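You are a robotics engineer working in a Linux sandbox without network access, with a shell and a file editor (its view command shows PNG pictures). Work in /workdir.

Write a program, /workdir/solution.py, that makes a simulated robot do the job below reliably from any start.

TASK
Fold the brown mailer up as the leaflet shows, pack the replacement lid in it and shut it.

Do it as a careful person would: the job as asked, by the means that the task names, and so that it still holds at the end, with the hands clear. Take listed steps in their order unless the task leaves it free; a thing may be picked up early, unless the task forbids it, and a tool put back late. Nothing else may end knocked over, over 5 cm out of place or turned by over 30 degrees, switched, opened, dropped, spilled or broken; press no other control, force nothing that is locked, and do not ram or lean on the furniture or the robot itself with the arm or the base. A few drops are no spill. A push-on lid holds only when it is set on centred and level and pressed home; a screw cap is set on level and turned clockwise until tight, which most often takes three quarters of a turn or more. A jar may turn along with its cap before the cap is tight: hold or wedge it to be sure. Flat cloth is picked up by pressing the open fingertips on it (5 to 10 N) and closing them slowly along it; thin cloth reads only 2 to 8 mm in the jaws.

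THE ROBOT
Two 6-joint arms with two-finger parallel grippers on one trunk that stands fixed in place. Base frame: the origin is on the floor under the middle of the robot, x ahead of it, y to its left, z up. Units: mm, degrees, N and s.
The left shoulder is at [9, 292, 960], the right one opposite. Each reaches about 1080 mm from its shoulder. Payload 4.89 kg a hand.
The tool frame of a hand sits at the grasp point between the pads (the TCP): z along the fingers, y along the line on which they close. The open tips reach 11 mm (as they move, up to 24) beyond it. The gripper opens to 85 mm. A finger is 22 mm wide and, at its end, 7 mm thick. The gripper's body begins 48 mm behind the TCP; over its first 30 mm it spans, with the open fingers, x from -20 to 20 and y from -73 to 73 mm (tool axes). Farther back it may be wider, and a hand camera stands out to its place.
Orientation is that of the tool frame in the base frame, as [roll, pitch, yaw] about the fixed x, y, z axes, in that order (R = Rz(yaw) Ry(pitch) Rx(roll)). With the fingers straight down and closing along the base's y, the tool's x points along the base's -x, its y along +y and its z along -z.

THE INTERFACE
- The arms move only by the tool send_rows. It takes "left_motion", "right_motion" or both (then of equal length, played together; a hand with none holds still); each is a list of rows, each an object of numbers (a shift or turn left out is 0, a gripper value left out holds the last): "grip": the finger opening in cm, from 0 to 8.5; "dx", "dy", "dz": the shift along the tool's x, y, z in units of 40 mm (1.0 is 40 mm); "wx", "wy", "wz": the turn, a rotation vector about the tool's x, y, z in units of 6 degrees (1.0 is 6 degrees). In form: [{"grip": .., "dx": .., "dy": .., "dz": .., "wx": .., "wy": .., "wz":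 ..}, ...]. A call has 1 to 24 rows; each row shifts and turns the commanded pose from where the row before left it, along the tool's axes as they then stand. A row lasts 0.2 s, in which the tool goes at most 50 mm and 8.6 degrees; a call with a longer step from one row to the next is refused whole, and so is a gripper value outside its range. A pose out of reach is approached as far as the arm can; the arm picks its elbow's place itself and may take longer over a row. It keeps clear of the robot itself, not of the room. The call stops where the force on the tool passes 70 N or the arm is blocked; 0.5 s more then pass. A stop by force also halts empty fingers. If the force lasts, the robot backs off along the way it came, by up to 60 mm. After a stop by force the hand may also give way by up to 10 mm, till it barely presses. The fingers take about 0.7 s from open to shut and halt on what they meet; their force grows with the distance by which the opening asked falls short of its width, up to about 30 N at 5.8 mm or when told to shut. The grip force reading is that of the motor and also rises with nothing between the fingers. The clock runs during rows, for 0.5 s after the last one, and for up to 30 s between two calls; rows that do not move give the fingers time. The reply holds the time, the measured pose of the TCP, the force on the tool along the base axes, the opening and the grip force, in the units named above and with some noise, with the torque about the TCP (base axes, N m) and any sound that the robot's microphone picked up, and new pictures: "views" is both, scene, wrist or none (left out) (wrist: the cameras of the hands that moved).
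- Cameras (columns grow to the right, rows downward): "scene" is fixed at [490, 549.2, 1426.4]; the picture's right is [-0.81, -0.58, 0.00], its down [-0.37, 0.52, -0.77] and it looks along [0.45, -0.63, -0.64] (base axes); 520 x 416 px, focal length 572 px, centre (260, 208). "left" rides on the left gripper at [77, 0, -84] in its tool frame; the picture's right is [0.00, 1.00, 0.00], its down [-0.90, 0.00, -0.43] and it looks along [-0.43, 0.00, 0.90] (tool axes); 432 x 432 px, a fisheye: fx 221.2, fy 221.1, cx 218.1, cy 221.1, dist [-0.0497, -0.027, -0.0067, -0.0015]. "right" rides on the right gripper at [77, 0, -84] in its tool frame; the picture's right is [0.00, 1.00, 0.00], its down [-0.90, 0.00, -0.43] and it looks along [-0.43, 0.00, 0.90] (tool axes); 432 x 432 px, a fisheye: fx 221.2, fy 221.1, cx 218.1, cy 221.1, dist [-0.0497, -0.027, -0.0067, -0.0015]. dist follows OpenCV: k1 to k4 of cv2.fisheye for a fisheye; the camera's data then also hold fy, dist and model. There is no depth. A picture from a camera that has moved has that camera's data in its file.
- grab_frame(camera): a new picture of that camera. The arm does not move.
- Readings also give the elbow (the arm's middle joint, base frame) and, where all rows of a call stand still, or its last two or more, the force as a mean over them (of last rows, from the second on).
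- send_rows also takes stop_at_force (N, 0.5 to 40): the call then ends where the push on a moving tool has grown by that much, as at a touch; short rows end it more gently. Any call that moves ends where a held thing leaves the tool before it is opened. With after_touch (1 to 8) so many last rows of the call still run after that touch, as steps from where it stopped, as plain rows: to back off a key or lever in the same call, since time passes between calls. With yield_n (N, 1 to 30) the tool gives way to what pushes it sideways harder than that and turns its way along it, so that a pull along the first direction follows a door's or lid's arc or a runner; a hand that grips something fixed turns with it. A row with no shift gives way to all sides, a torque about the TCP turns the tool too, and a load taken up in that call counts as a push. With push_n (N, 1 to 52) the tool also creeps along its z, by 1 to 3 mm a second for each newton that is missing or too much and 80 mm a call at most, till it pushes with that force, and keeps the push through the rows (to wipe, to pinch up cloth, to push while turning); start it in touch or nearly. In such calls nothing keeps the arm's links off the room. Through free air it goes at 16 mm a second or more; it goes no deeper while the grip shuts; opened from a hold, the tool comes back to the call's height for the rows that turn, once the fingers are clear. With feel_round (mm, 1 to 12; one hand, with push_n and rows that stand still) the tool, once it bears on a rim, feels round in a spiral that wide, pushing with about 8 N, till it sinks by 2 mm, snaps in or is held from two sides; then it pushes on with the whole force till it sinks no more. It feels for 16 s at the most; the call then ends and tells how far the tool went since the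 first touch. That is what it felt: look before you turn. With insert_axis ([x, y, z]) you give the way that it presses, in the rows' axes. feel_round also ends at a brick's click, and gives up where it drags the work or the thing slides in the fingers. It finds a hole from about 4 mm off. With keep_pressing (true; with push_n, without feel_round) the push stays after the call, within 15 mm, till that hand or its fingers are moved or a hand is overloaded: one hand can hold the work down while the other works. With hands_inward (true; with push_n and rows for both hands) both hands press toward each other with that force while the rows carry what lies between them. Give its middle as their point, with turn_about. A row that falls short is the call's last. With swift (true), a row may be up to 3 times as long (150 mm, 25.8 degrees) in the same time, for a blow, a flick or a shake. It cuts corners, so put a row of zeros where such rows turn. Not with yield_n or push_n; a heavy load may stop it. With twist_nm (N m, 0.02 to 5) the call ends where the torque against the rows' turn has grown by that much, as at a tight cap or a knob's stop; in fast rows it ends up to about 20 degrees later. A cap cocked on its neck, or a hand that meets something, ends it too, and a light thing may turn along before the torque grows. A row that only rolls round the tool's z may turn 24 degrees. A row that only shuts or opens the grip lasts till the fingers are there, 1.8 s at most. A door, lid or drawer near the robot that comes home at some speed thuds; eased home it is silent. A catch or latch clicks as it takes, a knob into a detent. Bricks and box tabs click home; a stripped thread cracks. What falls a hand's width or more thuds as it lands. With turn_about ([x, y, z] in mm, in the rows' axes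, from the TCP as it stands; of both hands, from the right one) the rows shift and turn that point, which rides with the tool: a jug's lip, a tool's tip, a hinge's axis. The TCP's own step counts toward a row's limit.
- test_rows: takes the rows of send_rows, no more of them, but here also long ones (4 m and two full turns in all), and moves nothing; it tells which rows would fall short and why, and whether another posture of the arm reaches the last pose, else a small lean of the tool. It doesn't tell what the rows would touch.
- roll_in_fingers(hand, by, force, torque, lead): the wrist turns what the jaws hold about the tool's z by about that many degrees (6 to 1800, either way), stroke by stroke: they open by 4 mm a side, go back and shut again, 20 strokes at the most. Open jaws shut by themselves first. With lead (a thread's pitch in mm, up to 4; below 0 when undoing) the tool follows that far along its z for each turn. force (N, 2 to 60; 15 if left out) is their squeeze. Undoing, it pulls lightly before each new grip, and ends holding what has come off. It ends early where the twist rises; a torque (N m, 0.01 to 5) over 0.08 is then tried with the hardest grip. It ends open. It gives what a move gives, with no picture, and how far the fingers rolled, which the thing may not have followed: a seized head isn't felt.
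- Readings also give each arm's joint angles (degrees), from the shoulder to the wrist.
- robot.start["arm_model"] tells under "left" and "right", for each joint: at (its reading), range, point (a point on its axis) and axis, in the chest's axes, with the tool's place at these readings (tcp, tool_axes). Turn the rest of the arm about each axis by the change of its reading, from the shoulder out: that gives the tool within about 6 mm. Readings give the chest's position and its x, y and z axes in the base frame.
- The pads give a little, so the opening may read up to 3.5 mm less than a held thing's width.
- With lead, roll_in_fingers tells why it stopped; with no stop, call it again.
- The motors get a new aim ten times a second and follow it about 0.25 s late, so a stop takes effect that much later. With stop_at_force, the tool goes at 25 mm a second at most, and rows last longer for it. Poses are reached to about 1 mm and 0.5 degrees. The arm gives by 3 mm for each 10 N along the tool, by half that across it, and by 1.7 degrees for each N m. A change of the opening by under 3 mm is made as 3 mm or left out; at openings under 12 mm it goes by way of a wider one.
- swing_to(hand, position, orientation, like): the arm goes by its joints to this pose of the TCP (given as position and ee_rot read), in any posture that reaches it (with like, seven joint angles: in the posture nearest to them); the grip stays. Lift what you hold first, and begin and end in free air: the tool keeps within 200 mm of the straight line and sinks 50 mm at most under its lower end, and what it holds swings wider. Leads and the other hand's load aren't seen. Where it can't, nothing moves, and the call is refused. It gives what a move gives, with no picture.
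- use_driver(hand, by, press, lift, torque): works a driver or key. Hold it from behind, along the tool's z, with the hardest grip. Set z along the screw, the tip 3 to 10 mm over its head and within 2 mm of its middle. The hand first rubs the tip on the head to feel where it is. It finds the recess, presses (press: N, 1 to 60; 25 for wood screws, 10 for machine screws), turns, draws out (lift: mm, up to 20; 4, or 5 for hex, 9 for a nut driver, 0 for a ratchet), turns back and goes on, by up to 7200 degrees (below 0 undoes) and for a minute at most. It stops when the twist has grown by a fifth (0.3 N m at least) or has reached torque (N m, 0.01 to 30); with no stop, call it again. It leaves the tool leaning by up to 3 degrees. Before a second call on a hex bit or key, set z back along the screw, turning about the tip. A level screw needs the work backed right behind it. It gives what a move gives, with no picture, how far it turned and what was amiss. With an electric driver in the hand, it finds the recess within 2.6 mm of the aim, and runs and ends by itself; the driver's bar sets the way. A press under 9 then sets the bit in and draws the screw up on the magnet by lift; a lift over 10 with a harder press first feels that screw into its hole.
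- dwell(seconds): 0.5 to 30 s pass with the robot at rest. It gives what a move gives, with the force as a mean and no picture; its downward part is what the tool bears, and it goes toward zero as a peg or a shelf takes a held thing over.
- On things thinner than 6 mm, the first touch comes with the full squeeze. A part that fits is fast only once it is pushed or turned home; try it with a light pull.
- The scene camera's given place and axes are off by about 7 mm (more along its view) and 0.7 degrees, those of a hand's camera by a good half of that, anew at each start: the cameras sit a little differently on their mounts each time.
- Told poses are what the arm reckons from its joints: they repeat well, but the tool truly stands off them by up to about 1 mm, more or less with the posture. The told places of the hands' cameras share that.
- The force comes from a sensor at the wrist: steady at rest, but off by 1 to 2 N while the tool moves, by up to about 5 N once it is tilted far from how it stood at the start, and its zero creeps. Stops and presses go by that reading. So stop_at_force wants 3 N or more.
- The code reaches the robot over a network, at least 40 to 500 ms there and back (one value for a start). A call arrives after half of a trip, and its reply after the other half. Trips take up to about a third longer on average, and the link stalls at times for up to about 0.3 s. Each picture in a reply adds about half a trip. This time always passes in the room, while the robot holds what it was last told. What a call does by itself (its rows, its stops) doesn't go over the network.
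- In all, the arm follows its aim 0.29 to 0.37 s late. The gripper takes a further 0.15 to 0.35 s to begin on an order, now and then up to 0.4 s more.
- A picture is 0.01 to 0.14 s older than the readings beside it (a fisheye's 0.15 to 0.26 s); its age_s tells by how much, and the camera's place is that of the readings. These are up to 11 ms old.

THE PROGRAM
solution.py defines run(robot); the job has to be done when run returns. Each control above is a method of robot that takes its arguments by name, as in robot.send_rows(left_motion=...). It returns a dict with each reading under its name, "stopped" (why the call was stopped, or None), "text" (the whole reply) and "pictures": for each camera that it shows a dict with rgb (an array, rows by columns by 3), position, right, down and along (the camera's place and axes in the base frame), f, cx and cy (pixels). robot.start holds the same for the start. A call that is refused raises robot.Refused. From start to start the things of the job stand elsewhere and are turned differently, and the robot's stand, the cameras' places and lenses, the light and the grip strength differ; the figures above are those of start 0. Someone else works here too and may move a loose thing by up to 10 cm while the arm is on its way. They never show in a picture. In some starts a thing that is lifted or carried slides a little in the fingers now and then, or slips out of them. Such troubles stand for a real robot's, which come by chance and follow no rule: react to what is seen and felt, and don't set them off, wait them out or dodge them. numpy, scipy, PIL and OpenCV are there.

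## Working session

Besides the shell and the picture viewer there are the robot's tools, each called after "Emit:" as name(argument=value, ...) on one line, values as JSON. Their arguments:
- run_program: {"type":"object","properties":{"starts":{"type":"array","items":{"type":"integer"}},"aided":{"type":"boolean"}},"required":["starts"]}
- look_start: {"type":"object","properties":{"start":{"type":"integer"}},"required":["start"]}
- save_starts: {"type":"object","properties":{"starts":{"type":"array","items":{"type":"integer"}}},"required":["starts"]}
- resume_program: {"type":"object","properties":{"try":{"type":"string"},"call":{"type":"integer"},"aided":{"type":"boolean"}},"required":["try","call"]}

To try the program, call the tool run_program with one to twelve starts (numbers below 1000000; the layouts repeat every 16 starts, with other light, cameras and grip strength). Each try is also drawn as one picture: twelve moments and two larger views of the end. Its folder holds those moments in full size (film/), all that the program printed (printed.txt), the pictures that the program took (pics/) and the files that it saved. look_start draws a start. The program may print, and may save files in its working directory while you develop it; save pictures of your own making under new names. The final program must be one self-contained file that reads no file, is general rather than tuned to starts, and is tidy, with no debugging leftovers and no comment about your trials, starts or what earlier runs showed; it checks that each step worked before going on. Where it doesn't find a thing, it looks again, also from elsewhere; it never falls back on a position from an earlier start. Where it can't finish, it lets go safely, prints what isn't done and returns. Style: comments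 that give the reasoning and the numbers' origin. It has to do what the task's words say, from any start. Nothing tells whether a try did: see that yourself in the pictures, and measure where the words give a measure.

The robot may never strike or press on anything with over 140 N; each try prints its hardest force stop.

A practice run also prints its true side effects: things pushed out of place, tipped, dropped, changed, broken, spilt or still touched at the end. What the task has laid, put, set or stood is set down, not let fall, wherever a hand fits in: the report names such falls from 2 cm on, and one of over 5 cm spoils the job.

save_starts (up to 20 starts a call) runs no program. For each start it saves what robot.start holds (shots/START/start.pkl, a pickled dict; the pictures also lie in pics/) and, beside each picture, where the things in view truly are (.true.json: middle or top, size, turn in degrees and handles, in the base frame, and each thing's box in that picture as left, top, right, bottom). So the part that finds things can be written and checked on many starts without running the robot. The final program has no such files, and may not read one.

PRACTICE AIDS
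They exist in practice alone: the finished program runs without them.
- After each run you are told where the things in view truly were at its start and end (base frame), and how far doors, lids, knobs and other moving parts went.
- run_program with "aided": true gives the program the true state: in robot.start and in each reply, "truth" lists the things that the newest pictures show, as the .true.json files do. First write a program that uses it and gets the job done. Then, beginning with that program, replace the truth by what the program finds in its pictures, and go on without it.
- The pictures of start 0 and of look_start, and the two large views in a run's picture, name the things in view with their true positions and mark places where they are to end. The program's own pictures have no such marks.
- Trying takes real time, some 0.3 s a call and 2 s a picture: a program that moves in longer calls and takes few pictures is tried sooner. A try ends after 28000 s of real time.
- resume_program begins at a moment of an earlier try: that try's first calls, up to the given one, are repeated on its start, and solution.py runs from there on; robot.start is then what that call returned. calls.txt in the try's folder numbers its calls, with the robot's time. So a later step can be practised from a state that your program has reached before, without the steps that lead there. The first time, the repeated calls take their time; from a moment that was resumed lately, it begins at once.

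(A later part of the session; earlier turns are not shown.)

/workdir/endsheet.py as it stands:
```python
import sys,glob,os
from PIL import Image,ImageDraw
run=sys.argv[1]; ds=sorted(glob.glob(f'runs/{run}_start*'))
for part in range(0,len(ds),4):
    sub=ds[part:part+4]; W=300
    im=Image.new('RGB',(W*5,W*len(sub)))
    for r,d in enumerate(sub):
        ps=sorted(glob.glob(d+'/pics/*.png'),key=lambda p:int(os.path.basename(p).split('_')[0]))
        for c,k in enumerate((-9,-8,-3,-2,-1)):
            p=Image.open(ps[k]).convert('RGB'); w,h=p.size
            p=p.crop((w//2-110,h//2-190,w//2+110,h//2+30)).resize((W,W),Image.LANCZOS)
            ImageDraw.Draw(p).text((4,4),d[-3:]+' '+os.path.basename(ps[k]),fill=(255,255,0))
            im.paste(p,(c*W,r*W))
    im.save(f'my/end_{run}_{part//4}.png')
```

View /workdir/my/end_123_0.png

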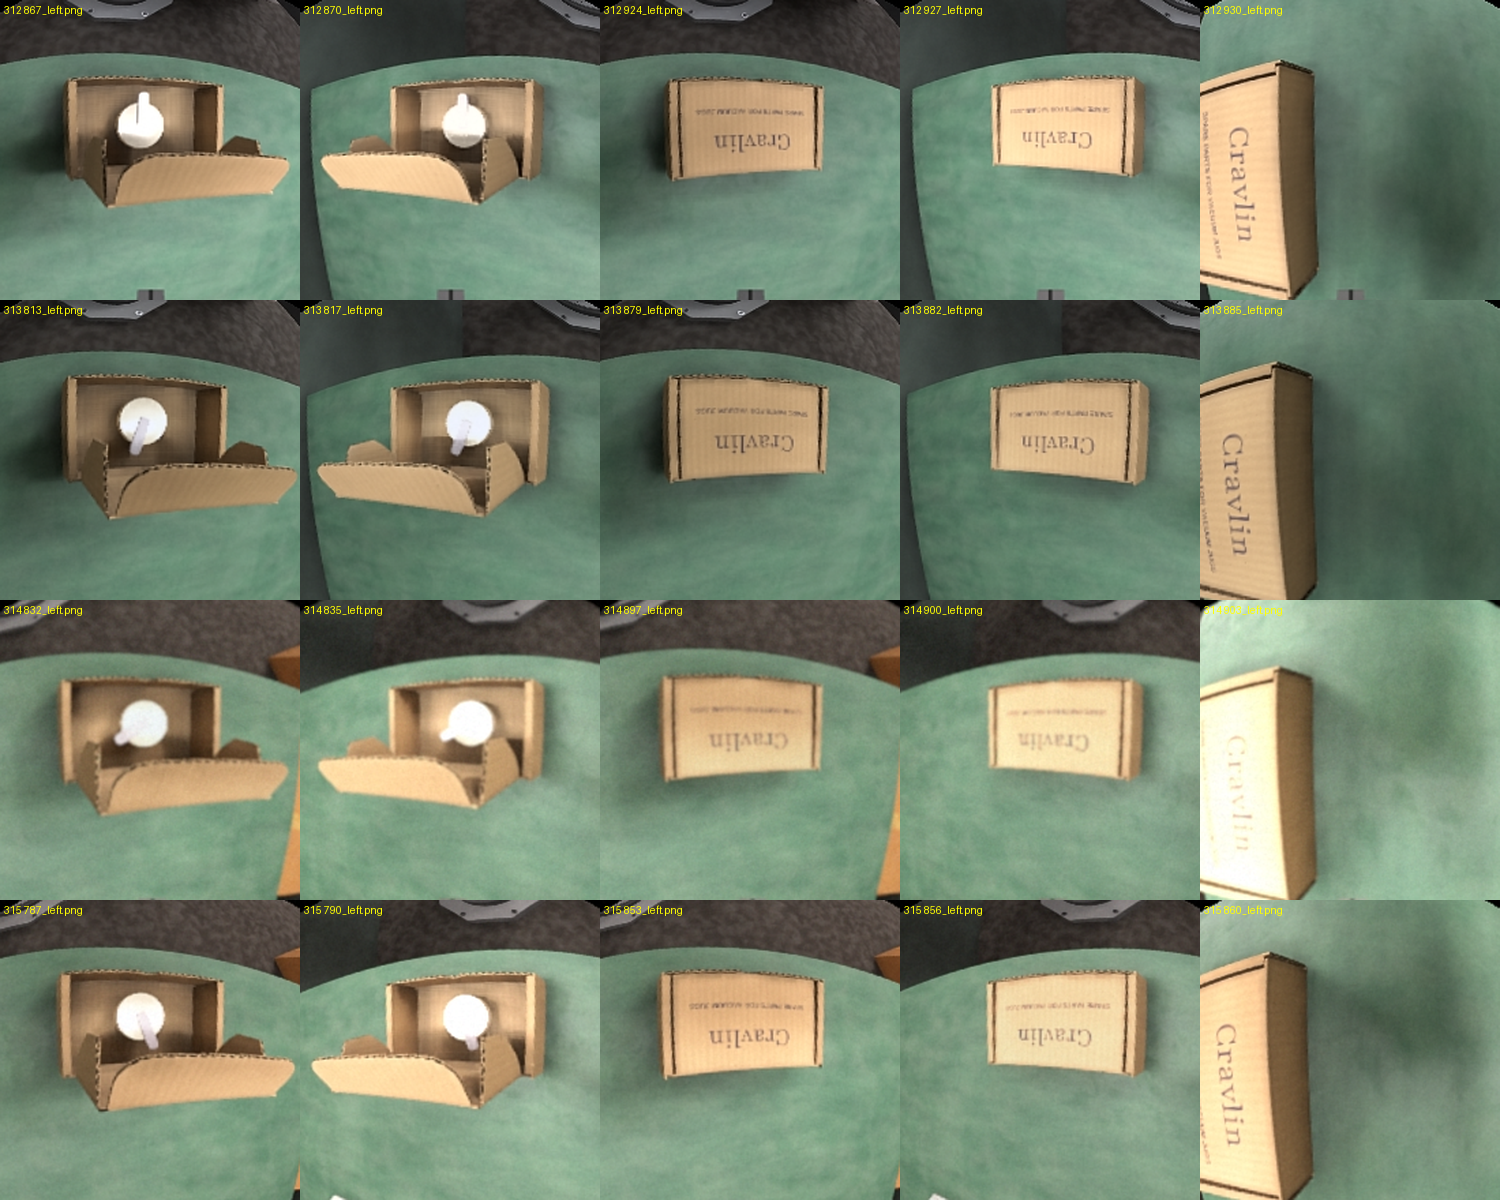

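View /workdir/my/end_123_1.png

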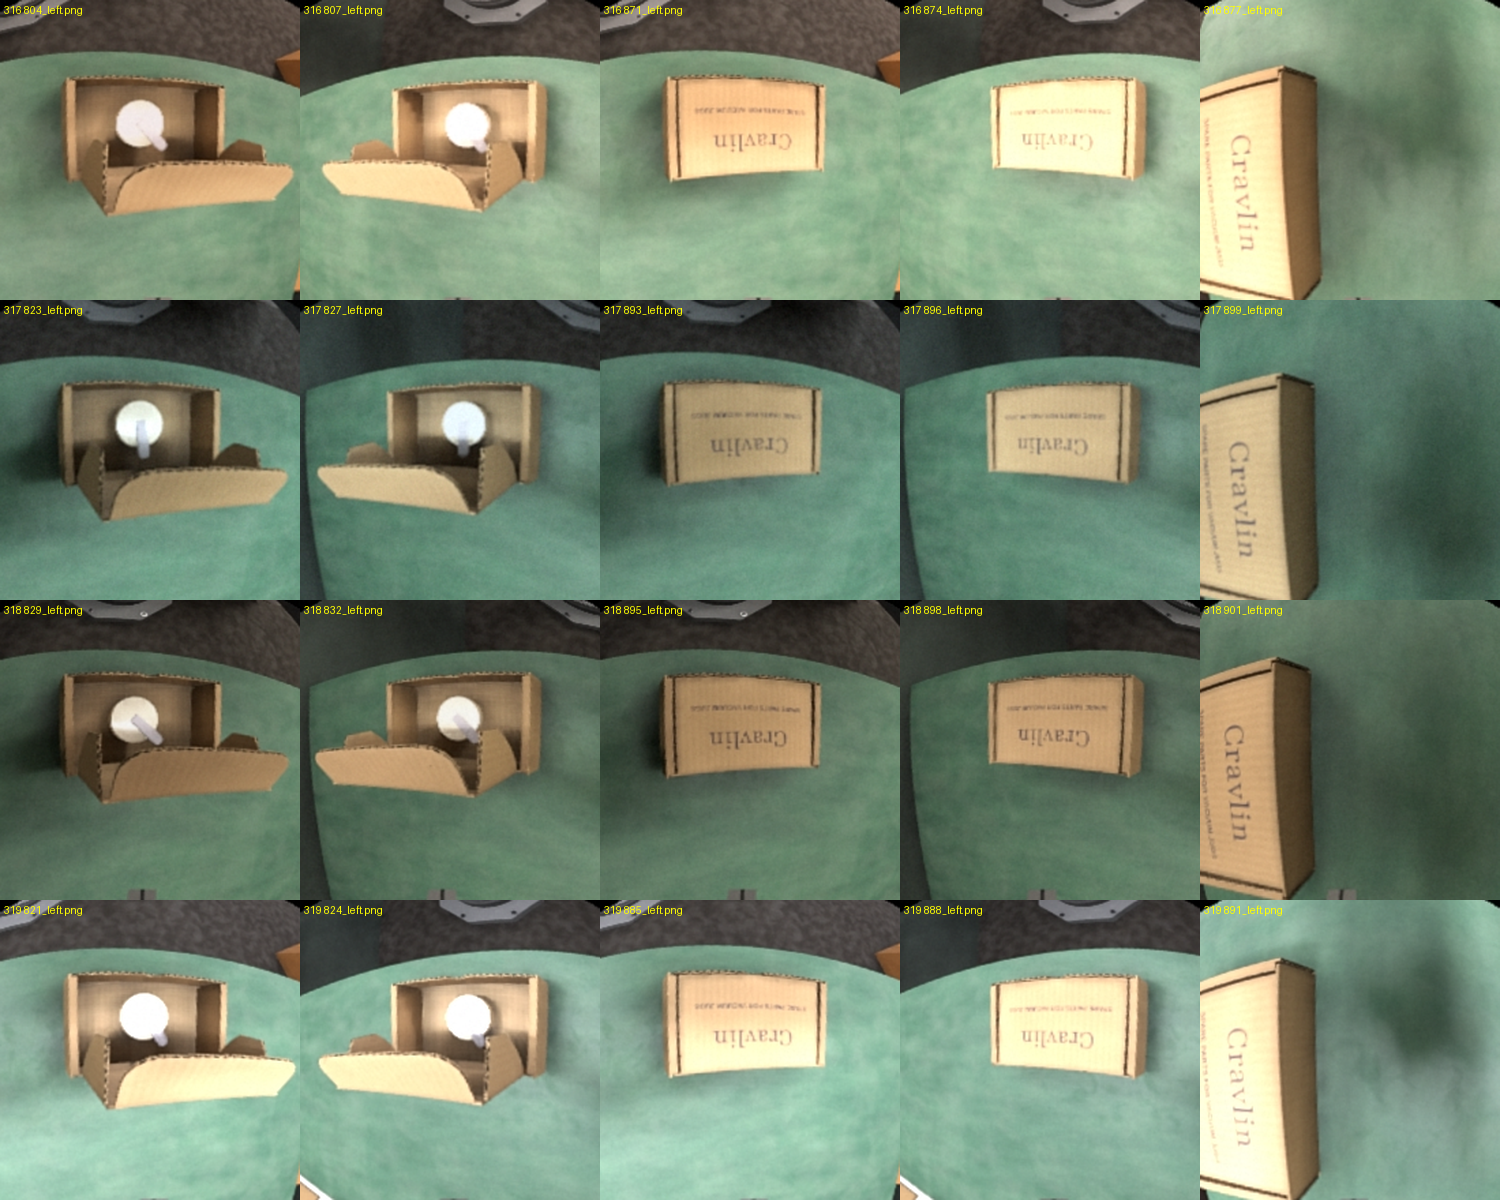

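```bash
cd /workdir && for d in runs/12[23]_start*; do echo "$d: $(ls $d/pics | grep 'scene.png' | sed 's/_scene.png//' | sort -n | tr '\n' ' ') | $(ls $d/pics | grep png | sort -n | awk -F_ '$1>700' | sed 's/.png//; s/_left/L/; s/_right/R/; s/_scene/S/' | tr '\n' ' ')"; done
```

```text
runs/122_start304: 000 020 134 792  | 707R 733L 736L 748R 784L 787L 792S 793L 794R 801R 804R 807R 813R 825L 828L 833L 836L 845L 858L 861L 870L 907L 910L 913L 
runs/122_start305: 000 018 103 766 801  | 716L 719L 731R 760L 763L 766S 767L 768R 775R 778R 781R 793L 796L 801S 802L 803R 807L 810L 815L 819L 829L 832L 839L 842L 850L 863L 866L 875L 912L 915L 918L 
runs/122_start306: 000 021 080 743  | 701R 735L 738L 743S 744L 745R 750R 753R 755R 760R 770L 773L 777L 781L 789L 799L 802L 809L 842L 845L 848L 
runs/122_start307: 000 021 058 122 154 779  | 705R 729L 732L 741R 771L 774L 779S 780L 781R 786L 789L 794L 799L 809L 812L 819L 823L 830L 843L 846L 853L 893L 896L 899L 
runs/122_start308: 000 021 051 116 150 795  | 704L 708L 719R 752L 755L 761R 787L 790L 795S 796L 797R 802L 805L 808L 812L 823L 826L 833L 836L 843L 856L 859L 868L 896L 899L 902L 
runs/122_start309: 000 019 056 111 144 791  | 703L 706L 714R 737L 740L 752R 782L 786L 791S 792L 793R 797L 800L 805L 810L 820L 823L 827L 830L 835L 845L 848L 857L 896L 899L 902L 
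runs/122_start310: 000 018 132 771  | 724L 727L 736R 765L 768L 771S 772L 773R 777R 780R 783R 788R 800L 803L 811L 814L 819L 831L 834L 839L 869L 872L 875L 
runs/122_start311: 000 022 062 139 173 832  | 705L 708L 719R 748L 751L 761R 787L 790L 798R 826L 829L 832S 833L 834R 841L 844L 846L 851L 863L 866L 873L 876L 884L 894L 897L 906L 941L 944L 947L 
runs/123_start312: 000 021 055 149 179 829  | 705R 731L 734L 742R 773L 776L 785R 820L 823L 829S 830L 831R 838L 841L 844L 849L 860L 863L 867L 870L 877L 887L 890L 896L 924L 927L 930L 
runs/123_start313: 000 019 057 117 147 159 773  | 725L 728L 736R 765L 768L 773S 774L 775R 781L 784L 787L 791L 803L 806L 813L 817L 826L 839L 842L 849L 879L 882L 885L 
runs/123_start314: 000 022 128 790  | 711R 736L 739L 752R 783L 786L 790S 791L 792R 797R 800R 803R 809R 821L 824L 832L 835L 844L 855L 858L 865L 897L 900L 903L 
runs/123_start315: 000 018 084 745  | 702R 736L 739L 745S 746L 747R 754R 757R 762R 768R 778L 782L 787L 790L 799L 812L 815L 823L 853L 856L 860L 
runs/123_start316: 000 018 101 764  | 709L 712L 724R 756L 759L 764S 765L 766R 770R 773R 778R 783R 795L 798L 804L 807L 815L 828L 831L 839L 871L 874L 877L 
runs/123_start317: 000 018 056 118 152 783  | 727L 730L 743R 774L 777L 783S 784L 785R 792L 795L 797L 801L 813L 816L 823L 827L 836L 846L 849L 858L 893L 896L 899L 
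runs/123_start318: 000 019 058 125 156 791  | 702L 705L 714R 739L 742L 751R 786L 789L 791S 792L 793R 797L 800L 802L 807L 819L 822L 829L 832L 842L 852L 855L 864L 895L 898L 901L 
runs/123_start319: 000 018 113 777  | 727L 730L 739R 772L 775L 777S 778L 779R 786R 789R 794R 799R 810L 813L 821L 824L 830L 843L 846L 855L 885L 888L 891L 
```

Emit:
run_program(starts=[90417,153826,271939,338052,407765,482310,569143,620888,744601,813354,877019,965532], aided=false)

```text
start 90417: the program ran to its end; ended at 1591 s after 796 calls; force stops 0; side effects: none; picture: runs/124_start90417/film.png
truly, at the start (base frame, mm): brown mailer middle [730.0, -118.0, 741.0], turned -74.0 degrees; replacement lid middle [732.0, -416.0, 756.0], turned -124.0 degrees; brown mailer inside top [734.0, -117.0, 743.0], turned -74.0 degrees; brown mailer left wall top middle [688.0, 31.0, 741.0], turned to 0.0 degrees (shut 90.0, open 0.0); brown mailer left inner wall middle [679.0, 62.0, 741.0], turned to 0.0 degrees (shut 90.0, open 0.0); brown mailer left outer wall middle [697.0, 0.0, 741.0], turned to -0.0 degrees (shut 90.0, open 0.0); brown mailer left front ear middle [618.0, -30.0, 741.0], turned to -0.0 degrees (shut 90.0, open 0.0); brown mailer left back ear middle [780.0, 16.0, 741.0], turned to 0.0 degrees (shut 90.0, open 0.0); brown mailer front wall middle [648.0, -141.0, 741.0], turned to 0.0 degrees (shut 90.0, open 0.0); brown mailer back wall middle [812.0, -94.0, 741.0], turned to -0.0 degrees (shut 90.0, open 0.0); brown mailer left lid wing middle [866.0, 28.0, 741.0], turned to 0.0 degrees (shut 90.0, open 0.0); brown mailer lid middle [893.0, -72.0, 741.0], turned to -0.0 degrees (shut 90.0, open 0.0); brown mailer right front ear middle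 [680.0, -251.0, 741.0], turned to -0.0 degrees (shut 90.0, open 0.0); brown mailer right outer wall middle [763.0, -236.0, 741.0], turned to -0.0 degrees (shut 90.0, open 0.0); brown mailer right back ear middle [842.0, -205.0, 741.0], turned to 0.0 degrees (shut 90.0, open 0.0); brown mailer right wall top middle [772.0, -267.0, 741.0], turned to 0.0 degrees (shut 90.0, open 0.0)
truly, at the end (base frame, mm): brown mailer left wall top middle [694.0, 340.0, 799.0], turned to 93.2 degrees (shut 90.0, open 0.0); brown mailer left outer wall middle [694.0, 343.0, 771.0], turned to 89.5 degrees (shut 90.0, open 0.0); brown mailer left inner wall middle [694.0, 336.0, 771.0], turned to 86.1 degrees (shut 90.0, open 0.0); brown mailer lid middle [696.0, 249.0, 797.0], turned to 91.5 degrees (shut 90.0, open 0.0); brown mailer front wall middle [638.0, 249.0, 770.0], turned to 89.5 degrees (shut 90.0, open 0.0)
truly, parts that move: brown mailer left wall top turns from 90 (shut) to 0 (open) degrees: 0 at the start, 0 to 99.6 on the way, 93.2 at the end; brown mailer left inner wall turns from 90 (shut) to 0 (open) degrees: 0 at the start, 0 to 105.5 on the way, 86.1 at the end; brown mailer left outer wall turns from 90 (shut) to 0 (open) degrees: -0 at the start, -0 to 90.4 on the way, 89.5 at the end; brown mailer left front ear turns from 90 (shut) to 0 (open) degrees: -0 at the start, -44.8 to 151.8 on the way, 89.5 at the end; brown mailer left back ear turns from 90 (shut) to 0 (open) degrees: 0 at the start, -46.9 to 150.5 on the way, 89.5 at the end; brown mailer front wall turns from 90 (shut) to 0 (open) degrees: 0 at the start, -0.2 to 151 on the way, 89.5 at the end; brown mailer back wall turns from 90 (shut) to 0 (open) degrees: -0 at the start, -0 to 151.5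 on the way, 90.9 at the end; brown mailer left lid wing turns from 90 (shut) to 0 (open) degrees: 0 at the start, 0 to 160.9 on the way, 95.9 at the end

start 153826: the program ran to its end; ended at 1578 s after 784 calls; force stops 0; side effects: none; picture: runs/124_start153826/film.png
truly, at the start (base frame, mm): brown mailer middle [704.0, 99.0, 741.0], turned -82.0 degrees; replacement lid middle [779.0, -208.0, 756.0], turned -92.0 degrees; brown mailer inside top [708.0, 100.0, 743.0], turned -82.0 degrees; brown mailer left front ear middle [604.0, 201.0, 741.0], turned to -0.0 degrees (shut 90.0, open 0.0); brown mailer front wall middle [619.0, 87.0, 741.0], turned to 0.0 degrees (shut 90.0, open 0.0); brown mailer left outer wall middle [687.0, 221.0, 741.0], turned to -0.0 degrees (shut 90.0, open 0.0); brown mailer left wall top middle [682.0, 253.0, 741.0], turned to 0.0 degrees (shut 90.0, open 0.0); brown mailer left inner wall middle [678.0, 284.0, 741.0], turned to 0.0 degrees (shut 90.0, open 0.0); brown mailer left back ear middle [771.0, 225.0, 741.0], turned to 0.0 degrees (shut 90.0, open 0.0); brown mailer right front ear middle [637.0, -26.0, 741.0], turned to -0.0 degrees (shut 90.0, open 0.0); brown mailer back wall middle [789.0, 111.0, 741.0], turned to -0.0 degrees (shut 90.0, open 0.0); brown mailer right inner wall middle [730.0, -86.0, 741.0], turned to 0.0 degrees (shut 90.0, open 0.0); brown mailer right outer wall middle [721.0, -22.0, 741.0], turned to -0.0 degrees (shut 90.0, open 0.0); brown mailer right wall top middle [726.0, -54.0, 741.0], turned to 0.0 degrees (shut 90.0, open 0.0); brown mailer left lid wing middle [858.0, 225.0, 741.0], turned to 0.0 degrees (shut 90.0, open 0.0)
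truly, at the end (base frame, mm): brown mailer left wall top middle [699.0, 334.0, 799.0], turned to 91.5 degrees (shut 90.0, open 0.0); brown mailer left outer wall middle [699.0, 337.0, 771.0], turned to 89.5 degrees (shut 90.0, open 0.0); brown mailer left inner wall middle [699.0, 330.0, 771.0], turned to 87.8 degrees (shut 90.0, open 0.0); brown mailer left lid wing middle [700.0, 323.0, 776.0], turned to 96.0 degrees (shut 90.0, open 0.0); brown mailer front wall middle [644.0, 243.0, 770.0], turned to 89.5 degrees (shut 90.0, open 0.0); brown mailer lid middle [701.0, 244.0, 797.0], turned to 91.5 degrees (shut 90.0, open 0.0)
truly, parts that move: brown mailer left front ear turns from 90 (shut) to 0 (open) degrees: -0 at the start, -38 to 143.5 on the way, 89.5 at the end; brown mailer front wall turns from 90 (shut) to 0 (open) degrees: 0 at the start, -0.1 to 149.3 on the way, 89.5 at the end; brown mailer left outer wall turns from 90 (shut) to 0 (open) degrees: -0 at the start, -0 to 90.4 on the way, 89.5 at the end; brown mailer left wall top turns from 90 (shut) to 0 (open) degrees: 0 at the start, -0.1 to 99.6 on the way, 91.5 at the end; brown mailer left inner wall turns from 90 (shut) to 0 (open) degrees: 0 at the start, 0 to 109.8 on the way, 87.8 at the end; brown mailer left back ear turns from 90 (shut) to 0 (open) degrees: 0 at the start, -37.5 to 152.5 on the way, 89.5 at the end; brown mailer right front ear turns from 90 (shut) to 0 (open) degrees: -0 at the start, -38 to 151.3 on the way, 89.5 at the end; brown mailer back wall turns from 90 (shut) to 0 (open) degrees: -0 at the start, -0 to 149.2 on the way, 90.9 at the end

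start 271939: the program ran to its end; ended at 1675 s after 867 calls; force stops 0; side effects: none; picture: runs/124_start271939/film.png
truly, at the start (base frame, mm): brown mailer middle [598.0, 566.0, 741.0], turned 8.0 degrees; replacement lid middle [692.0, 350.0, 756.0], turned 157.0 degrees; brown mailer inside top [597.0, 570.0, 743.0], turned 8.0 degrees; brown mailer left inner wall middle [413.0, 540.0, 741.0], turned to 0.0 degrees (shut 90.0, open 0.0); brown mailer left wall top middle [445.0, 544.0, 741.0], turned to 0.0 degrees (shut 90.0, open 0.0); brown mailer left outer wall middle [477.0, 549.0, 741.0], turned to -0.0 degrees (shut 90.0, open 0.0); brown mailer left front ear middle [496.0, 467.0, 741.0], turned to -0.0 degrees (shut 90.0, open 0.0); brown mailer left back ear middle [472.0, 633.0, 741.0], turned to 0.0 degrees (shut 90.0, open 0.0); brown mailer front wall middle [610.0, 482.0, 741.0], turned to 0.0 degrees (shut 90.0, open 0.0); brown mailer left lid wing middle [471.0, 720.0, 741.0], turned to 0.0 degrees (shut 90.0, open 0.0); brown mailer back wall middle [586.0, 651.0, 741.0], turned to -0.0 degrees (shut 90.0, open 0.0); brown mailer lid middle [574.0, 734.0, 741.0], turned to -0.0 degrees (shut 90.0, open 0.0)
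truly, at the end (base frame, mm): brown mailer left wall top middle [574.0, 477.0, 799.0], turned to 92.5 degrees (shut 90.0, open 0.0); brown mailer left outer wall middle [572.0, 479.0, 771.0], turned to 89.5 degrees (shut 90.0, open 0.0); brown mailer left lid wing middle [582.0, 470.0, 776.0], turned to 94.9 degrees (shut 90.0, open 0.0); brown mailer left inner wall middle [577.0, 474.0, 771.0], turned to 86.8 degrees (shut 90.0, open 0.0); brown mailer lid middle [639.0, 415.0, 797.0], turned to 91.5 degrees (shut 90.0, open 0.0); brown mailer back wall middle [678.0, 455.0, 771.0], turned to 90.9 degrees (shut 90.0, open 0.0); brown mailer front wall middle [600.0, 373.0, 770.0], turned to 89.5 degrees (shut 90.0, open 0.0); brown mailer right wall top middle [704.0, 352.0, 800.0], turned to 90.5 degrees (shut 90.0, open 0.0)
truly, parts that move: brown mailer left inner wall turns from 90 (shut) to 0 (open) degrees: 0 at the start, 0 to 107.8 on the way, 86.8 at the end; brown mailer left wall top turns from 90 (shut) to 0 (open) degrees: 0 at the start, 0 to 99.5 on the way, 92.5 at the end; brown mailer left outer wall turns from 90 (shut) to 0 (open) degrees: -0 at the start, -0 to 90.4 on the way, 89.5 at the end; brown mailer left front ear turns from 90 (shut) to 0 (open) degrees: -0 at the start, -25.4 to 149.7 on the way, 89.5 at the end; brown mailer left back ear turns from 90 (shut) to 0 (open) degrees: 0 at the start, -52.2 to 146.2 on the way, 89.5 at the end; brown mailer front wall turns from 90 (shut) to 0 (open) degrees: 0 at the start, -0.3 to 145.5 on the way, 89.5 at the end; brown mailer left lid wing turns from 90 (shut) to 0 (open) degrees: 0 at the start, 0 to 159.7 on the way, 94.9 at the end; brown mailer back wall turns from 90 (shut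) to 0 (open) degrees: -0 at the start, -0 to 152.9 on the way, 90.9 at the end

start 338052: the program ran to its end; ended at 1756 s after 798 calls; force stops 0; side effects: none; picture: runs/124_start338052/film.png
truly, at the start (base frame, mm): brown mailer middle [565.0, 548.0, 741.0], turned -54.0 degrees; replacement lid middle [840.0, 288.0, 756.0], turned -168.0 degrees; brown mailer inside top [568.0, 551.0, 743.0], turned -54.0 degrees; brown mailer left front ear middle [430.0, 592.0, 741.0], turned to -0.0 degrees (shut 90.0, open 0.0); brown mailer front wall middle [496.0, 499.0, 741.0], turned to 0.0 degrees (shut 90.0, open 0.0); brown mailer left outer wall middle [494.0, 648.0, 741.0], turned to -0.0 degrees (shut 90.0, open 0.0); brown mailer left wall top middle [475.0, 674.0, 741.0], turned to 0.0 degrees (shut 90.0, open 0.0); brown mailer left inner wall middle [456.0, 700.0, 741.0], turned to 0.0 degrees (shut 90.0, open 0.0); brown mailer right front ear middle [564.0, 406.0, 741.0], turned to -0.0 degrees (shut 90.0, open 0.0); brown mailer left back ear middle [567.0, 691.0, 741.0], turned to 0.0 degrees (shut 90.0, open 0.0); brown mailer right outer wall middle [636.0, 449.0, 741.0], turned to -0.0 degrees (shut 90.0, open 0.0); brown mailer back wall middle [635.0, 598.0, 741.0], turned to -0.0 degrees (shut 90.0, open 0.0); brown mailer right wall top middle [655.0, 422.0, 741.0], turned to 0.0 degrees (shut 90.0, open 0.0); brown mailer right inner wall middle [674.0, 396.0, 741.0], turned to 0.0 degrees (shut 90.0, open 0.0); brown mailer right back ear middle [700.0, 504.0, 741.0], turned to 0.0 degrees (shut 90.0, open 0.0); brown mailer left lid wing middle [643.0, 731.0, 741.0], turned to 0.0 degrees (shut 90.0, open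 0.0)
truly, at the end (base frame, mm): brown mailer left wall top middle [553.0, 434.0, 799.0], turned to 93.9 degrees (shut 90.0, open 0.0); brown mailer left outer wall middle [551.0, 437.0, 771.0], turned to 89.5 degrees (shut 90.0, open 0.0); brown mailer left inner wall middle [556.0, 432.0, 771.0], turned to 85.3 degrees (shut 90.0, open 0.0); brown mailer lid middle [615.0, 369.0, 797.0], turned to 91.5 degrees (shut 90.0, open 0.0); brown mailer back wall middle [656.0, 407.0, 771.0], turned to 90.9 degrees (shut 90.0, open 0.0); leaflet middle [797.0, 844.0, 873.0], turned -40.0 degrees; brown mailer front wall middle [574.0, 330.0, 770.0], turned to 89.5 degrees (shut 90.0, open 0.0); brown mailer right wall top middle [677.0, 303.0, 800.0], turned to 88.4 degrees (shut 90.0, open 0.0); brown mailer right inner wall middle [674.0, 306.0, 771.0], turned to 90.9 degrees (shut 90.0, open 0.0)
truly, parts that move: brown mailer left front ear turns from 90 (shut) to 0 (open) degrees: -0 at the start, -27.9 to 151.8 on the way, 89.5 at the end; brown mailer front wall turns from 90 (shut) to 0 (open) degrees: 0 at the start, 0 to 146.7 on the way, 89.5 at the end; brown mailer left outer wall turns from 90 (shut) to 0 (open) degrees: -0 at the start, -0 to 90.4 on the way, 89.5 at the end; brown mailer left wall top turns from 90 (shut) to 0 (open) degrees: 0 at the start, -0.1 to 99.4 on the way, 93.9 at the end; brown mailer left inner wall turns from 90 (shut) to 0 (open) degrees: 0 at the start, 0 to 98.8 on the way, 85.3 at the end; brown mailer right front ear turns from 90 (shut) to 0 (open) degrees: -0 at the start, -27.9 to 150.9 on the way, 89.5 at the end; brown mailer left back ear turns from 90 (shut) to 0 (open) degrees: 0 at the start, -56.1 to 149.7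 on the way, 89.5 at the end; brown mailer right outer wall turns from 90 (shut) to 0 (open) degrees: -0 at the start, -0 to 90.4 on the way, 89.5 at the end

start 407765: the program ran to its end; ended at 1728 s after 864 calls; force stops 0; side effects: none; picture: runs/124_start407765/film.png
truly, at the start (base frame, mm): brown mailer middle [488.0, 555.0, 741.0], turned -51.0 degrees; replacement lid middle [680.0, 354.0, 756.0], turned 130.0 degrees; brown mailer inside top [491.0, 557.0, 743.0], turned -51.0 degrees; brown mailer left outer wall middle [410.0, 649.0, 741.0], turned to -0.0 degrees (shut 90.0, open 0.0); brown mailer left wall top middle [390.0, 675.0, 741.0], turned to 0.0 degrees (shut 90.0, open 0.0); brown mailer left back ear middle [480.0, 697.0, 741.0], turned to 0.0 degrees (shut 90.0, open 0.0); brown mailer left inner wall middle [369.0, 699.0, 741.0], turned to 0.0 degrees (shut 90.0, open 0.0); brown mailer left front ear middle [350.0, 590.0, 741.0], turned to -0.0 degrees (shut 90.0, open 0.0); brown mailer back wall middle [554.0, 609.0, 741.0], turned to -0.0 degrees (shut 90.0, open 0.0); brown mailer front wall middle [422.0, 501.0, 741.0], turned to -0.0 degrees (shut 90.0, open 0.0); brown mailer left lid wing middle [554.0, 742.0, 741.0], turned to 0.0 degrees (shut 90.0, open 0.0); brown mailer lid middle [619.0, 662.0, 741.0], turned to -0.0 degrees (shut 90.0, open 0.0); brown mailer right outer wall middle [565.0, 460.0, 741.0], turned to -0.0 degrees (shut 90.0, open 0.0); brown mailer right back ear middle [625.0, 519.0, 741.0], turned to 0.0 degrees (shut 90.0, open 0.0); brown mailer right front ear middle [495.0, 412.0, 741.0], turned to -0.0 degrees (shut 90.0, open 0.0); brown mailer tuck flap middle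 [681.0, 713.0, 741.0], turned to -0.0 degrees (shut 90.0, open 0.0)
truly, at the end (base frame, mm): brown mailer left wall top middle [572.0, 480.0, 799.0], turned to 93.2 degrees (shut 90.0, open 0.0); brown mailer left outer wall middle [569.0, 482.0, 771.0], turned to 89.5 degrees (shut 90.0, open 0.0); brown mailer left inner wall middle [575.0, 478.0, 771.0], turned to 86.1 degrees (shut 90.0, open 0.0); brown mailer lid middle [638.0, 419.0, 797.0], turned to 91.5 degrees (shut 90.0, open 0.0); brown mailer back wall middle [676.0, 459.0, 771.0], turned to 90.9 degrees (shut 90.0, open 0.0); brown mailer front wall middle [599.0, 377.0, 770.0], turned to 89.5 degrees (shut 90.0, open 0.0); leaflet middle [778.0, 915.0, 873.0], turned -26.0 degrees; brown mailer right wall top middle [703.0, 356.0, 799.0], turned to 91.0 degrees (shut 90.0, open 0.0)
truly, parts that move: brown mailer left outer wall turns from 90 (shut) to 0 (open) degrees: -0 at the start, -0 to 90.4 on the way, 89.5 at the end; brown mailer left wall top turns from 90 (shut) to 0 (open) degrees: 0 at the start, -0.1 to 99.3 on the way, 93.2 at the end; brown mailer left back ear turns from 90 (shut) to 0 (open) degrees: 0 at the start, -46 to 150.2 on the way, 89.5 at the end; brown mailer left inner wall turns from 90 (shut) to 0 (open) degrees: 0 at the start, 0 to 109.9 on the way, 86.1 at the end; brown mailer left front ear turns from 90 (shut) to 0 (open) degrees: -0 at the start, -37.5 to 146.2 on the way, 89.5 at the end; brown mailer back wall turns from 90 (shut) to 0 (open) degrees: -0 at the start, -0 to 151.3 on the way, 90.9 at the end; brown mailer front wall turns from 90 (shut) to 0 (open) degrees: -0 at the start, -0 to 149.1 on the way, 89.5 at the end; brown mailer left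 lid wing turns from 90 (shut) to 0 (open) degrees: 0 at the start, 0 to 159 on the way, 94.6 at the end

start 482310: the program ran to its end; ended at 2034 s after 842 calls; force stops 0; side effects: none; picture: runs/124_start482310/film.png
truly, at the start (base frame, mm): brown mailer middle [805.0, -14.0, 741.0], turned 178.0 degrees; replacement lid middle [827.0, -349.0, 756.0], turned 179.0 degrees; brown mailer inside top [804.0, -18.0, 743.0], turned 178.0 degrees; brown mailer right front ear middle [693.0, 75.0, 741.0], turned to -0.0 degrees (shut 90.0, open 0.0); brown mailer front wall middle [808.0, 71.0, 741.0], turned to -0.0 degrees (shut 90.0, open 0.0); brown mailer tuck flap middle [795.0, -263.0, 741.0], turned to -0.0 degrees (shut 90.0, open 0.0); brown mailer right lid wing middle [695.0, -180.0, 741.0], turned to 0.0 degrees (shut 90.0, open 0.0); brown mailer right outer wall middle [682.0, -9.0, 741.0], turned to 0.0 degrees (shut 90.0, open 0.0); brown mailer right wall top middle [650.0, -8.0, 741.0], turned to -0.0 degrees (shut 90.0, open 0.0); brown mailer right inner wall middle [618.0, -6.0, 741.0], turned to 0.0 degrees (shut 90.0, open 0.0); brown mailer lid middle [798.0, -183.0, 741.0], turned to -0.0 degrees (shut 90.0, open 0.0); brown mailer left front ear middle [923.0, 66.0, 741.0], turned to -0.0 degrees (shut 90.0, open 0.0); brown mailer right back ear middle [687.0, -93.0, 741.0], turned to 0.0 degrees (shut 90.0, open 0.0); brown mailer back wall middle [801.0, -99.0, 741.0], turned to -0.0 degrees (shut 90.0, open 0.0); brown mailer left lid wing middle [901.0, -188.0, 741.0], turned to 0.0 degrees (shut 90.0, open 0.0); brown mailer left outer wall middle [927.0, -19.0, 741.0], turned to 0.0 degrees (shut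 90.0, open 0.0)
truly, at the end (base frame, mm): brown mailer left wall top middle [700.0, 333.0, 799.0], turned to 93.3 degrees (shut 90.0, open 0.0); brown mailer left outer wall middle [700.0, 336.0, 771.0], turned to 89.5 degrees (shut 90.0, open 0.0); brown mailer left inner wall middle [700.0, 329.0, 771.0], turned to 86.0 degrees (shut 90.0, open 0.0); brown mailer front wall middle [643.0, 243.0, 770.0], turned to 89.5 degrees (shut 90.0, open 0.0); brown mailer lid middle [701.0, 242.0, 797.0], turned to 91.5 degrees (shut 90.0, open 0.0)
truly, parts that move: brown mailer right front ear turns from 90 (shut) to 0 (open) degrees: -0 at the start, -49 to 154.3 on the way, 89.5 at the end; brown mailer front wall turns from 90 (shut) to 0 (open) degrees: -0 at the start, -0 to 152 on the way, 89.5 at the end; brown mailer tuck flap turns from 90 (shut) to 0 (open) degrees: -0 at the start, -22.8 to 113.5 on the way, 88 at the end; brown mailer right lid wing turns from 90 (shut) to 0 (open) degrees: 0 at the start, 0 to 162.7 on the way, 97.1 at the end; brown mailer right outer wall turns from 90 (shut) to 0 (open) degrees: 0 at the start, 0 to 90.5 on the way, 89.5 at the end; brown mailer right wall top turns from 90 (shut) to 0 (open) degrees: -0 at the start, -0 to 99.3 on the way, 90.3 at the end; brown mailer right inner wall turns from 90 (shut) to 0 (open) degrees: 0 at the start, 0 to 109.6 on the way, 89 at the end; brown mailer lid turns from 90 (shut) to 0 (open) degrees: -0 at the start, -60.7 to 91.5 on the way, 91.5 at the end

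start 569143: the program ran to its end; ended at 2090 s after 878 calls; force stops 0; side effects: none; picture: runs/124_start569143/film.png
truly, at the start (base frame, mm): brown mailer middle [534.0, 653.0, 741.0], turned -2.0 degrees; replacement lid middle [800.0, 258.0, 756.0], turned 1.0 degrees; brown mailer inside top [534.0, 657.0, 743.0], turned -2.0 degrees; brown mailer left front ear middle [416.0, 573.0, 741.0], turned to -0.0 degrees (shut 90.0, open 0.0); brown mailer left wall top middle [379.0, 659.0, 741.0], turned to 0.0 degrees (shut 90.0, open 0.0); brown mailer left outer wall middle [411.0, 657.0, 741.0], turned to -0.0 degrees (shut 90.0, open 0.0); brown mailer left inner wall middle [347.0, 660.0, 741.0], turned to 0.0 degrees (shut 90.0, open 0.0); brown mailer front wall middle [531.0, 568.0, 741.0], turned to 0.0 degrees (shut 90.0, open 0.0); brown mailer left back ear middle [422.0, 741.0, 741.0], turned to 0.0 degrees (shut 90.0, open 0.0); brown mailer right front ear middle [645.0, 564.0, 741.0], turned to -0.0 degrees (shut 90.0, open 0.0); brown mailer back wall middle [537.0, 738.0, 741.0], turned to -0.0 degrees (shut 90.0, open 0.0)
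truly, at the end (base frame, mm): brown mailer left wall top middle [571.0, 484.0, 799.0], turned to 92.2 degrees (shut 90.0, open 0.0); brown mailer left outer wall middle [568.0, 486.0, 771.0], turned to 89.5 degrees (shut 90.0, open 0.0); brown mailer left lid wing middle [579.0, 476.0, 776.0], turned to 97.3 degrees (shut 90.0, open 0.0); brown mailer left inner wall middle [573.0, 481.0, 771.0], turned to 87.1 degrees (shut 90.0, open 0.0); brown mailer lid middle [635.0, 420.0, 797.0], turned to 91.5 degrees (shut 90.0, open 0.0); brown mailer back wall middle [674.0, 459.0, 771.0], turned to 90.9 degrees (shut 90.0, open 0.0); brown mailer front wall middle [594.0, 380.0, 770.0], turned to 89.5 degrees (shut 90.0, open 0.0); brown mailer right wall top middle [697.0, 355.0, 799.0], turned to 91.0 degrees (shut 90.0, open 0.0)
truly, parts that move: brown mailer left front ear turns from 90 (shut) to 0 (open) degrees: -0 at the start, -35.4 to 151.6 on the way, 89.5 at the end; brown mailer left wall top turns from 90 (shut) to 0 (open) degrees: 0 at the start, -0.1 to 99.3 on the way, 92.2 at the end; brown mailer left outer wall turns from 90 (shut) to 0 (open) degrees: -0 at the start, -0 to 90.4 on the way, 89.5 at the end; brown mailer left inner wall turns from 90 (shut) to 0 (open) degrees: 0 at the start, -0.1 to 109.5 on the way, 87.1 at the end; brown mailer front wall turns from 90 (shut) to 0 (open) degrees: 0 at the start, 0 to 148.7 on the way, 89.5 at the end; brown mailer left back ear turns from 90 (shut) to 0 (open) degrees: 0 at the start, -50.3 to 146.7 on the way, 89.5 at the end; brown mailer right front ear turns from 90 (shut) to 0 (open) degrees: -0 at the start, -35.4 to 154.1 on the way, 89.5 at the end; brown mailer back wall turns from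 90 (shut) to 0 (open) degrees: -0 at the start, -0 to 152.4 on the way, 90.9 at the end

start 620888: the program ran to its end; ended at 1791 s after 874 calls; force stops 0; side effects: none; picture: runs/124_start620888/film.png
truly, at the start (base frame, mm): brown mailer middle [469.0, 646.0, 741.0], turned -37.0 degrees; replacement lid middle [594.0, 353.0, 756.0], turned 47.0 degrees; brown mailer inside top [471.0, 649.0, 743.0], turned -37.0 degrees; brown mailer left inner wall middle [320.0, 759.0, 741.0], turned to 0.0 degrees (shut 90.0, open 0.0); brown mailer left wall top middle [345.0, 739.0, 741.0], turned to 0.0 degrees (shut 90.0, open 0.0); brown mailer left outer wall middle [371.0, 720.0, 741.0], turned to -0.0 degrees (shut 90.0, open 0.0); brown mailer left back ear middle [428.0, 782.0, 741.0], turned to 0.0 degrees (shut 90.0, open 0.0); brown mailer left front ear middle [326.0, 648.0, 741.0], turned to -0.0 degrees (shut 90.0, open 0.0); brown mailer left lid wing middle [489.0, 844.0, 741.0], turned to 0.0 degrees (shut 90.0, open 0.0); brown mailer back wall middle [520.0, 714.0, 741.0], turned to -0.0 degrees (shut 90.0, open 0.0); brown mailer front wall middle [417.0, 578.0, 741.0], turned to 0.0 degrees (shut 90.0, open 0.0); brown mailer lid middle [571.0, 781.0, 741.0], turned to -0.0 degrees (shut 90.0, open 0.0); brown mailer tuck flap middle [619.0, 845.0, 741.0], turned to -0.0 degrees (shut 90.0, open 0.0); brown mailer right outer wall middle [567.0, 572.0, 741.0], turned to -0.0 degrees (shut 90.0, open 0.0); brown mailer right back ear middle [611.0, 644.0, 741.0], turned to 0.0 degrees (shut 90.0, open 0.0); brown mailer right front ear middle [510.0, 510.0, 741.0], turned to -0.0 degrees (shut 90.0, open 0.0)
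truly, at the end (base frame, mm): brown mailer left wall top middle [542.0, 447.0, 799.0], turned to 93.0 degrees (shut 90.0, open 0.0); brown mailer left outer wall middle [539.0, 449.0, 771.0], turned to 89.5 degrees (shut 90.0, open 0.0); brown mailer left lid wing middle [549.0, 440.0, 776.0], turned to 94.8 degrees (shut 90.0, open 0.0); brown mailer left inner wall middle [544.0, 444.0, 771.0], turned to 86.3 degrees (shut 90.0, open 0.0); brown mailer lid middle [605.0, 383.0, 797.0], turned to 91.5 degrees (shut 90.0, open 0.0); brown mailer back wall middle [645.0, 421.0, 771.0], turned to 90.9 degrees (shut 90.0, open 0.0); leaflet middle [790.0, 833.0, 873.0], turned -63.0 degrees; brown mailer front wall middle [564.0, 343.0, 770.0], turned to 89.5 degrees (shut 90.0, open 0.0); brown mailer right wall top middle [667.0, 318.0, 800.0], turned to 87.2 degrees (shut 90.0, open 0.0); brown mailer right lid wing middle [660.0, 326.0, 776.0], turned to 96.1 degrees (shut 90.0, open 0.0); brown mailer right inner wall middle [664.0, 320.0, 771.0], turned to 92.1 degrees (shut 90.0, open 0.0); brown mailer right outer wall middle [669.0, 315.0, 771.0], turned to 89.5 degrees (shut 90.0, open 0.0)
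truly, parts that move: brown mailer left inner wall turns from 90 (shut) to 0 (open) degrees: 0 at the start, 0 to 109.9 on the way, 86.3 at the end; brown mailer left wall top turns from 90 (shut) to 0 (open) degrees: 0 at the start, 0 to 99.3 on the way, 93 at the end; brown mailer left outer wall turns from 90 (shut) to 0 (open) degrees: -0 at the start, -0 to 90.4 on the way, 89.5 at the end; brown mailer left back ear turns from 90 (shut) to 0 (open) degrees: 0 at the start, -44.6 to 149.1 on the way, 89.5 at the end; brown mailer left front ear turns from 90 (shut) to 0 (open) degrees: -0 at the start, -43.1 to 145.1 on the way, 89.5 at the end; brown mailer left lid wing turns from 90 (shut) to 0 (open) degrees: 0 at the start, 0 to 159.2 on the way, 94.8 at the end; brown mailer back wall turns from 90 (shut) to 0 (open) degrees: -0 at the start, -0.2 to 150.9 on the way, 90.9 at the end; brown mailer front wall turns from 90 (shut) to 0 (open) degrees: 0 at the start, -1.5 to 150.5 on the way, 89.5 at the end

start 744601: the program ran to its end; ended at 1648 s after 829 calls; force stops 0; side effects: none; picture: runs/124_start744601/film.png
truly, at the start (base frame, mm): brown mailer middle [456.0, 560.0, 741.0], turned -55.0 degrees; replacement lid middle [681.0, 388.0, 756.0], turned -156.0 degrees; brown mailer inside top [459.0, 562.0, 743.0], turned -55.0 degrees; brown mailer left outer wall middle [386.0, 661.0, 741.0], turned to -0.0 degrees (shut 90.0, open 0.0); brown mailer left back ear middle [459.0, 702.0, 741.0], turned to 0.0 degrees (shut 90.0, open 0.0); brown mailer left wall top middle [367.0, 687.0, 741.0], turned to 0.0 degrees (shut 90.0, open 0.0); brown mailer left inner wall middle [349.0, 713.0, 741.0], turned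 to 0.0 degrees (shut 90.0, open 0.0); brown mailer back wall middle [526.0, 609.0, 741.0], turned to -0.0 degrees (shut 90.0, open 0.0); brown mailer left front ear middle [321.0, 606.0, 741.0], turned to -0.0 degrees (shut 90.0, open 0.0); brown mailer left lid wing middle [537.0, 742.0, 741.0], turned to 0.0 degrees (shut 90.0, open 0.0); brown mailer front wall middle [386.0, 511.0, 741.0], turned to 0.0 degrees (shut 90.0, open 0.0); brown mailer lid middle [595.0, 657.0, 741.0], turned to -0.0 degrees (shut 90.0, open 0.0); brown mailer right back ear middle [590.0, 514.0, 741.0], turned to 0.0 degrees (shut 90.0, open 0.0); brown mailer right outer wall middle [526.0, 460.0, 741.0], turned to -0.0 degrees (shut 90.0, open 0.0); brown mailer tuck flap middle [661.0, 703.0, 741.0], turned to -0.0 degrees (shut 90.0, open 0.0); brown mailer right lid wing middle [655.0, 573.0, 741.0], turned to 0.0 degrees (shut 90.0, open 0.0)
truly, at the end (base frame, mm): brown mailer left wall top middle [542.0, 439.0, 799.0], turned to 93.7 degrees (shut 90.0, open 0.0); brown mailer left outer wall middle [539.0, 442.0, 771.0], turned to 89.5 degrees (shut 90.0, open 0.0); brown mailer left lid wing middle [550.0, 433.0, 776.0], turned to 95.8 degrees (shut 90.0, open 0.0); brown mailer left inner wall middle [544.0, 437.0, 771.0], turned to 85.6 degrees (shut 90.0, open 0.0); brown mailer lid middle [608.0, 379.0, 797.0], turned to 91.5 degrees (shut 90.0, open 0.0); brown mailer back wall middle [646.0, 419.0, 771.0], turned to 90.9 degrees (shut 90.0, open 0.0); brown mailer front wall middle [569.0, 336.0, 770.0], turned to 89.5 degrees (shut 90.0, open 0.0); brown mailer right wall top middle [674.0, 317.0, 800.0], turned to 89.4 degrees (shut 90.0, open 0.0); brown mailer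 right inner wall middle [671.0, 319.0, 771.0], turned to 89.9 degrees (shut 90.0, open 0.0); brown mailer right outer wall middle [676.0, 314.0, 771.0], turned to 89.5 degrees (shut 90.0, open 0.0)
truly, parts that move: brown mailer left outer wall turns from 90 (shut) to 0 (open) degrees: -0 at the start, -0 to 90.4 on the way, 89.5 at the end; brown mailer left back ear turns from 90 (shut) to 0 (open) degrees: 0 at the start, -49.3 to 152 on the way, 89.5 at the end; brown mailer left wall top turns from 90 (shut) to 0 (open) degrees: 0 at the start, 0 to 99.5 on the way, 93.7 at the end; brown mailer left inner wall turns from 90 (shut) to 0 (open) degrees: 0 at the start, 0 to 98.8 on the way, 85.6 at the end; brown mailer back wall turns from 90 (shut) to 0 (open) degrees: -0 at the start, -0 to 152.1 on the way, 90.9 at the end; brown mailer left front ear turns from 90 (shut) to 0 (open) degrees: -0 at the start, -46.1 to 150.5 on the way, 89.5 at the end; brown mailer left lid wing turns from 90 (shut) to 0 (open) degrees: 0 at the start, 0 to 161 on the way, 95.8 at the end; brown mailer front wall turns from 90 (shut) to 0 (open) degrees: 0 at the start, 0 to 151.2 on the way, 89.5 at the end

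start 813354: the program ran to its end; ended at 1747 s after 786 calls; force stops 0; side effects: none; picture: runs/124_start813354/film.png
truly, at the start (base frame, mm): brown mailer middle [732.0, -92.0, 741.0], turned -67.0 degrees; replacement lid middle [686.0, -339.0, 756.0], turned 31.0 degrees; brown mailer inside top [735.0, -91.0, 743.0], turned -67.0 degrees; brown mailer left inner wall middle [659.0, 80.0, 741.0], turned to 0.0 degrees (shut 90.0, open 0.0); brown mailer left wall top middle [672.0, 51.0, 741.0], turned to 0.0 degrees (shut 90.0, open 0.0); brown mailer left front ear middle [610.0, -19.0, 741.0], turned to -0.0 degrees (shut 90.0, open 0.0); brown mailer left outer wall middle [684.0, 21.0, 741.0], turned to -0.0 degrees (shut 90.0, open 0.0); brown mailer left back ear middle [765.0, 46.0, 741.0], turned to 0.0 degrees (shut 90.0, open 0.0); brown mailer front wall middle [653.0, -125.0, 741.0], turned to 0.0 degrees (shut 90.0, open 0.0); brown mailer left lid wing middle [849.0, 69.0, 741.0], turned to 0.0 degrees (shut 90.0, open 0.0); brown mailer right front ear middle [699.0, -231.0, 741.0], turned to -0.0 degrees (shut 90.0, open 0.0); brown mailer back wall middle [811.0, -59.0, 741.0], turned to -0.0 degrees (shut 90.0, open 0.0); brown mailer right inner wall middle [804.0, -264.0, 741.0], turned to 0.0 degrees (shut 90.0, open 0.0); brown mailer right wall top middle [792.0, -235.0, 741.0], turned to 0.0 degrees (shut 90.0, open 0.0); brown mailer right outer wall middle [779.0, -205.0, 741.0], turned to -0.0 degrees (shut 90.0, open 0.0)
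truly, at the end (base frame, mm): brown mailer left wall top middle [697.0, 350.0, 799.0], turned to 93.8 degrees (shut 90.0, open 0.0); brown mailer left outer wall middle [697.0, 353.0, 771.0], turned to 89.5 degrees (shut 90.0, open 0.0); brown mailer left lid wing middle [698.0, 341.0, 776.0], turned to 93.7 degrees (shut 90.0, open 0.0); brown mailer left inner wall middle [697.0, 346.0, 771.0], turned to 85.4 degrees (shut 90.0, open 0.0); brown mailer front wall middle [642.0, 259.0, 770.0], turned to 89.5 degrees (shut 90.0, open 0.0); brown mailer lid middle [699.0, 260.0, 797.0], turned to 91.5 degrees (shut 90.0, open 0.0); brown mailer tuck flap middle [645.0, 259.0, 769.0], turned to 88.0 degrees (shut 90.0, open 0.0)
truly, parts that move: brown mailer left inner wall turns from 90 (shut) to 0 (open) degrees: 0 at the start, 0 to 98.9 on the way, 85.4 at the end; brown mailer left wall top turns from 90 (shut) to 0 (open) degrees: 0 at the start, -0.1 to 99.6 on the way, 93.8 at the end; brown mailer left front ear turns from 90 (shut) to 0 (open) degrees: -0 at the start, -34.4 to 144.5 on the way, 89.5 at the end; brown mailer left outer wall turns from 90 (shut) to 0 (open) degrees: -0 at the start, -0 to 90.4 on the way, 89.5 at the end; brown mailer left back ear turns from 90 (shut) to 0 (open) degrees: 0 at the start, -43.4 to 149.6 on the way, 89.5 at the end; brown mailer front wall turns from 90 (shut) to 0 (open) degrees: 0 at the start, 0 to 148.4 on the way, 89.5 at the end; brown mailer left lid wing turns from 90 (shut) to 0 (open) degrees: 0 at the start, 0 to 159.7 on the way, 93.7 at the end; brown mailer right front ear turns from 90 (shut) to 0 (open) degrees: -0 at the start, -34.4 to 152.8 on the way, 89.5 at the end

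start 877019: the program ran to its end; ended at 1614 s after 813 calls; force stops 0; side effects: none; picture: runs/124_start877019/film.png
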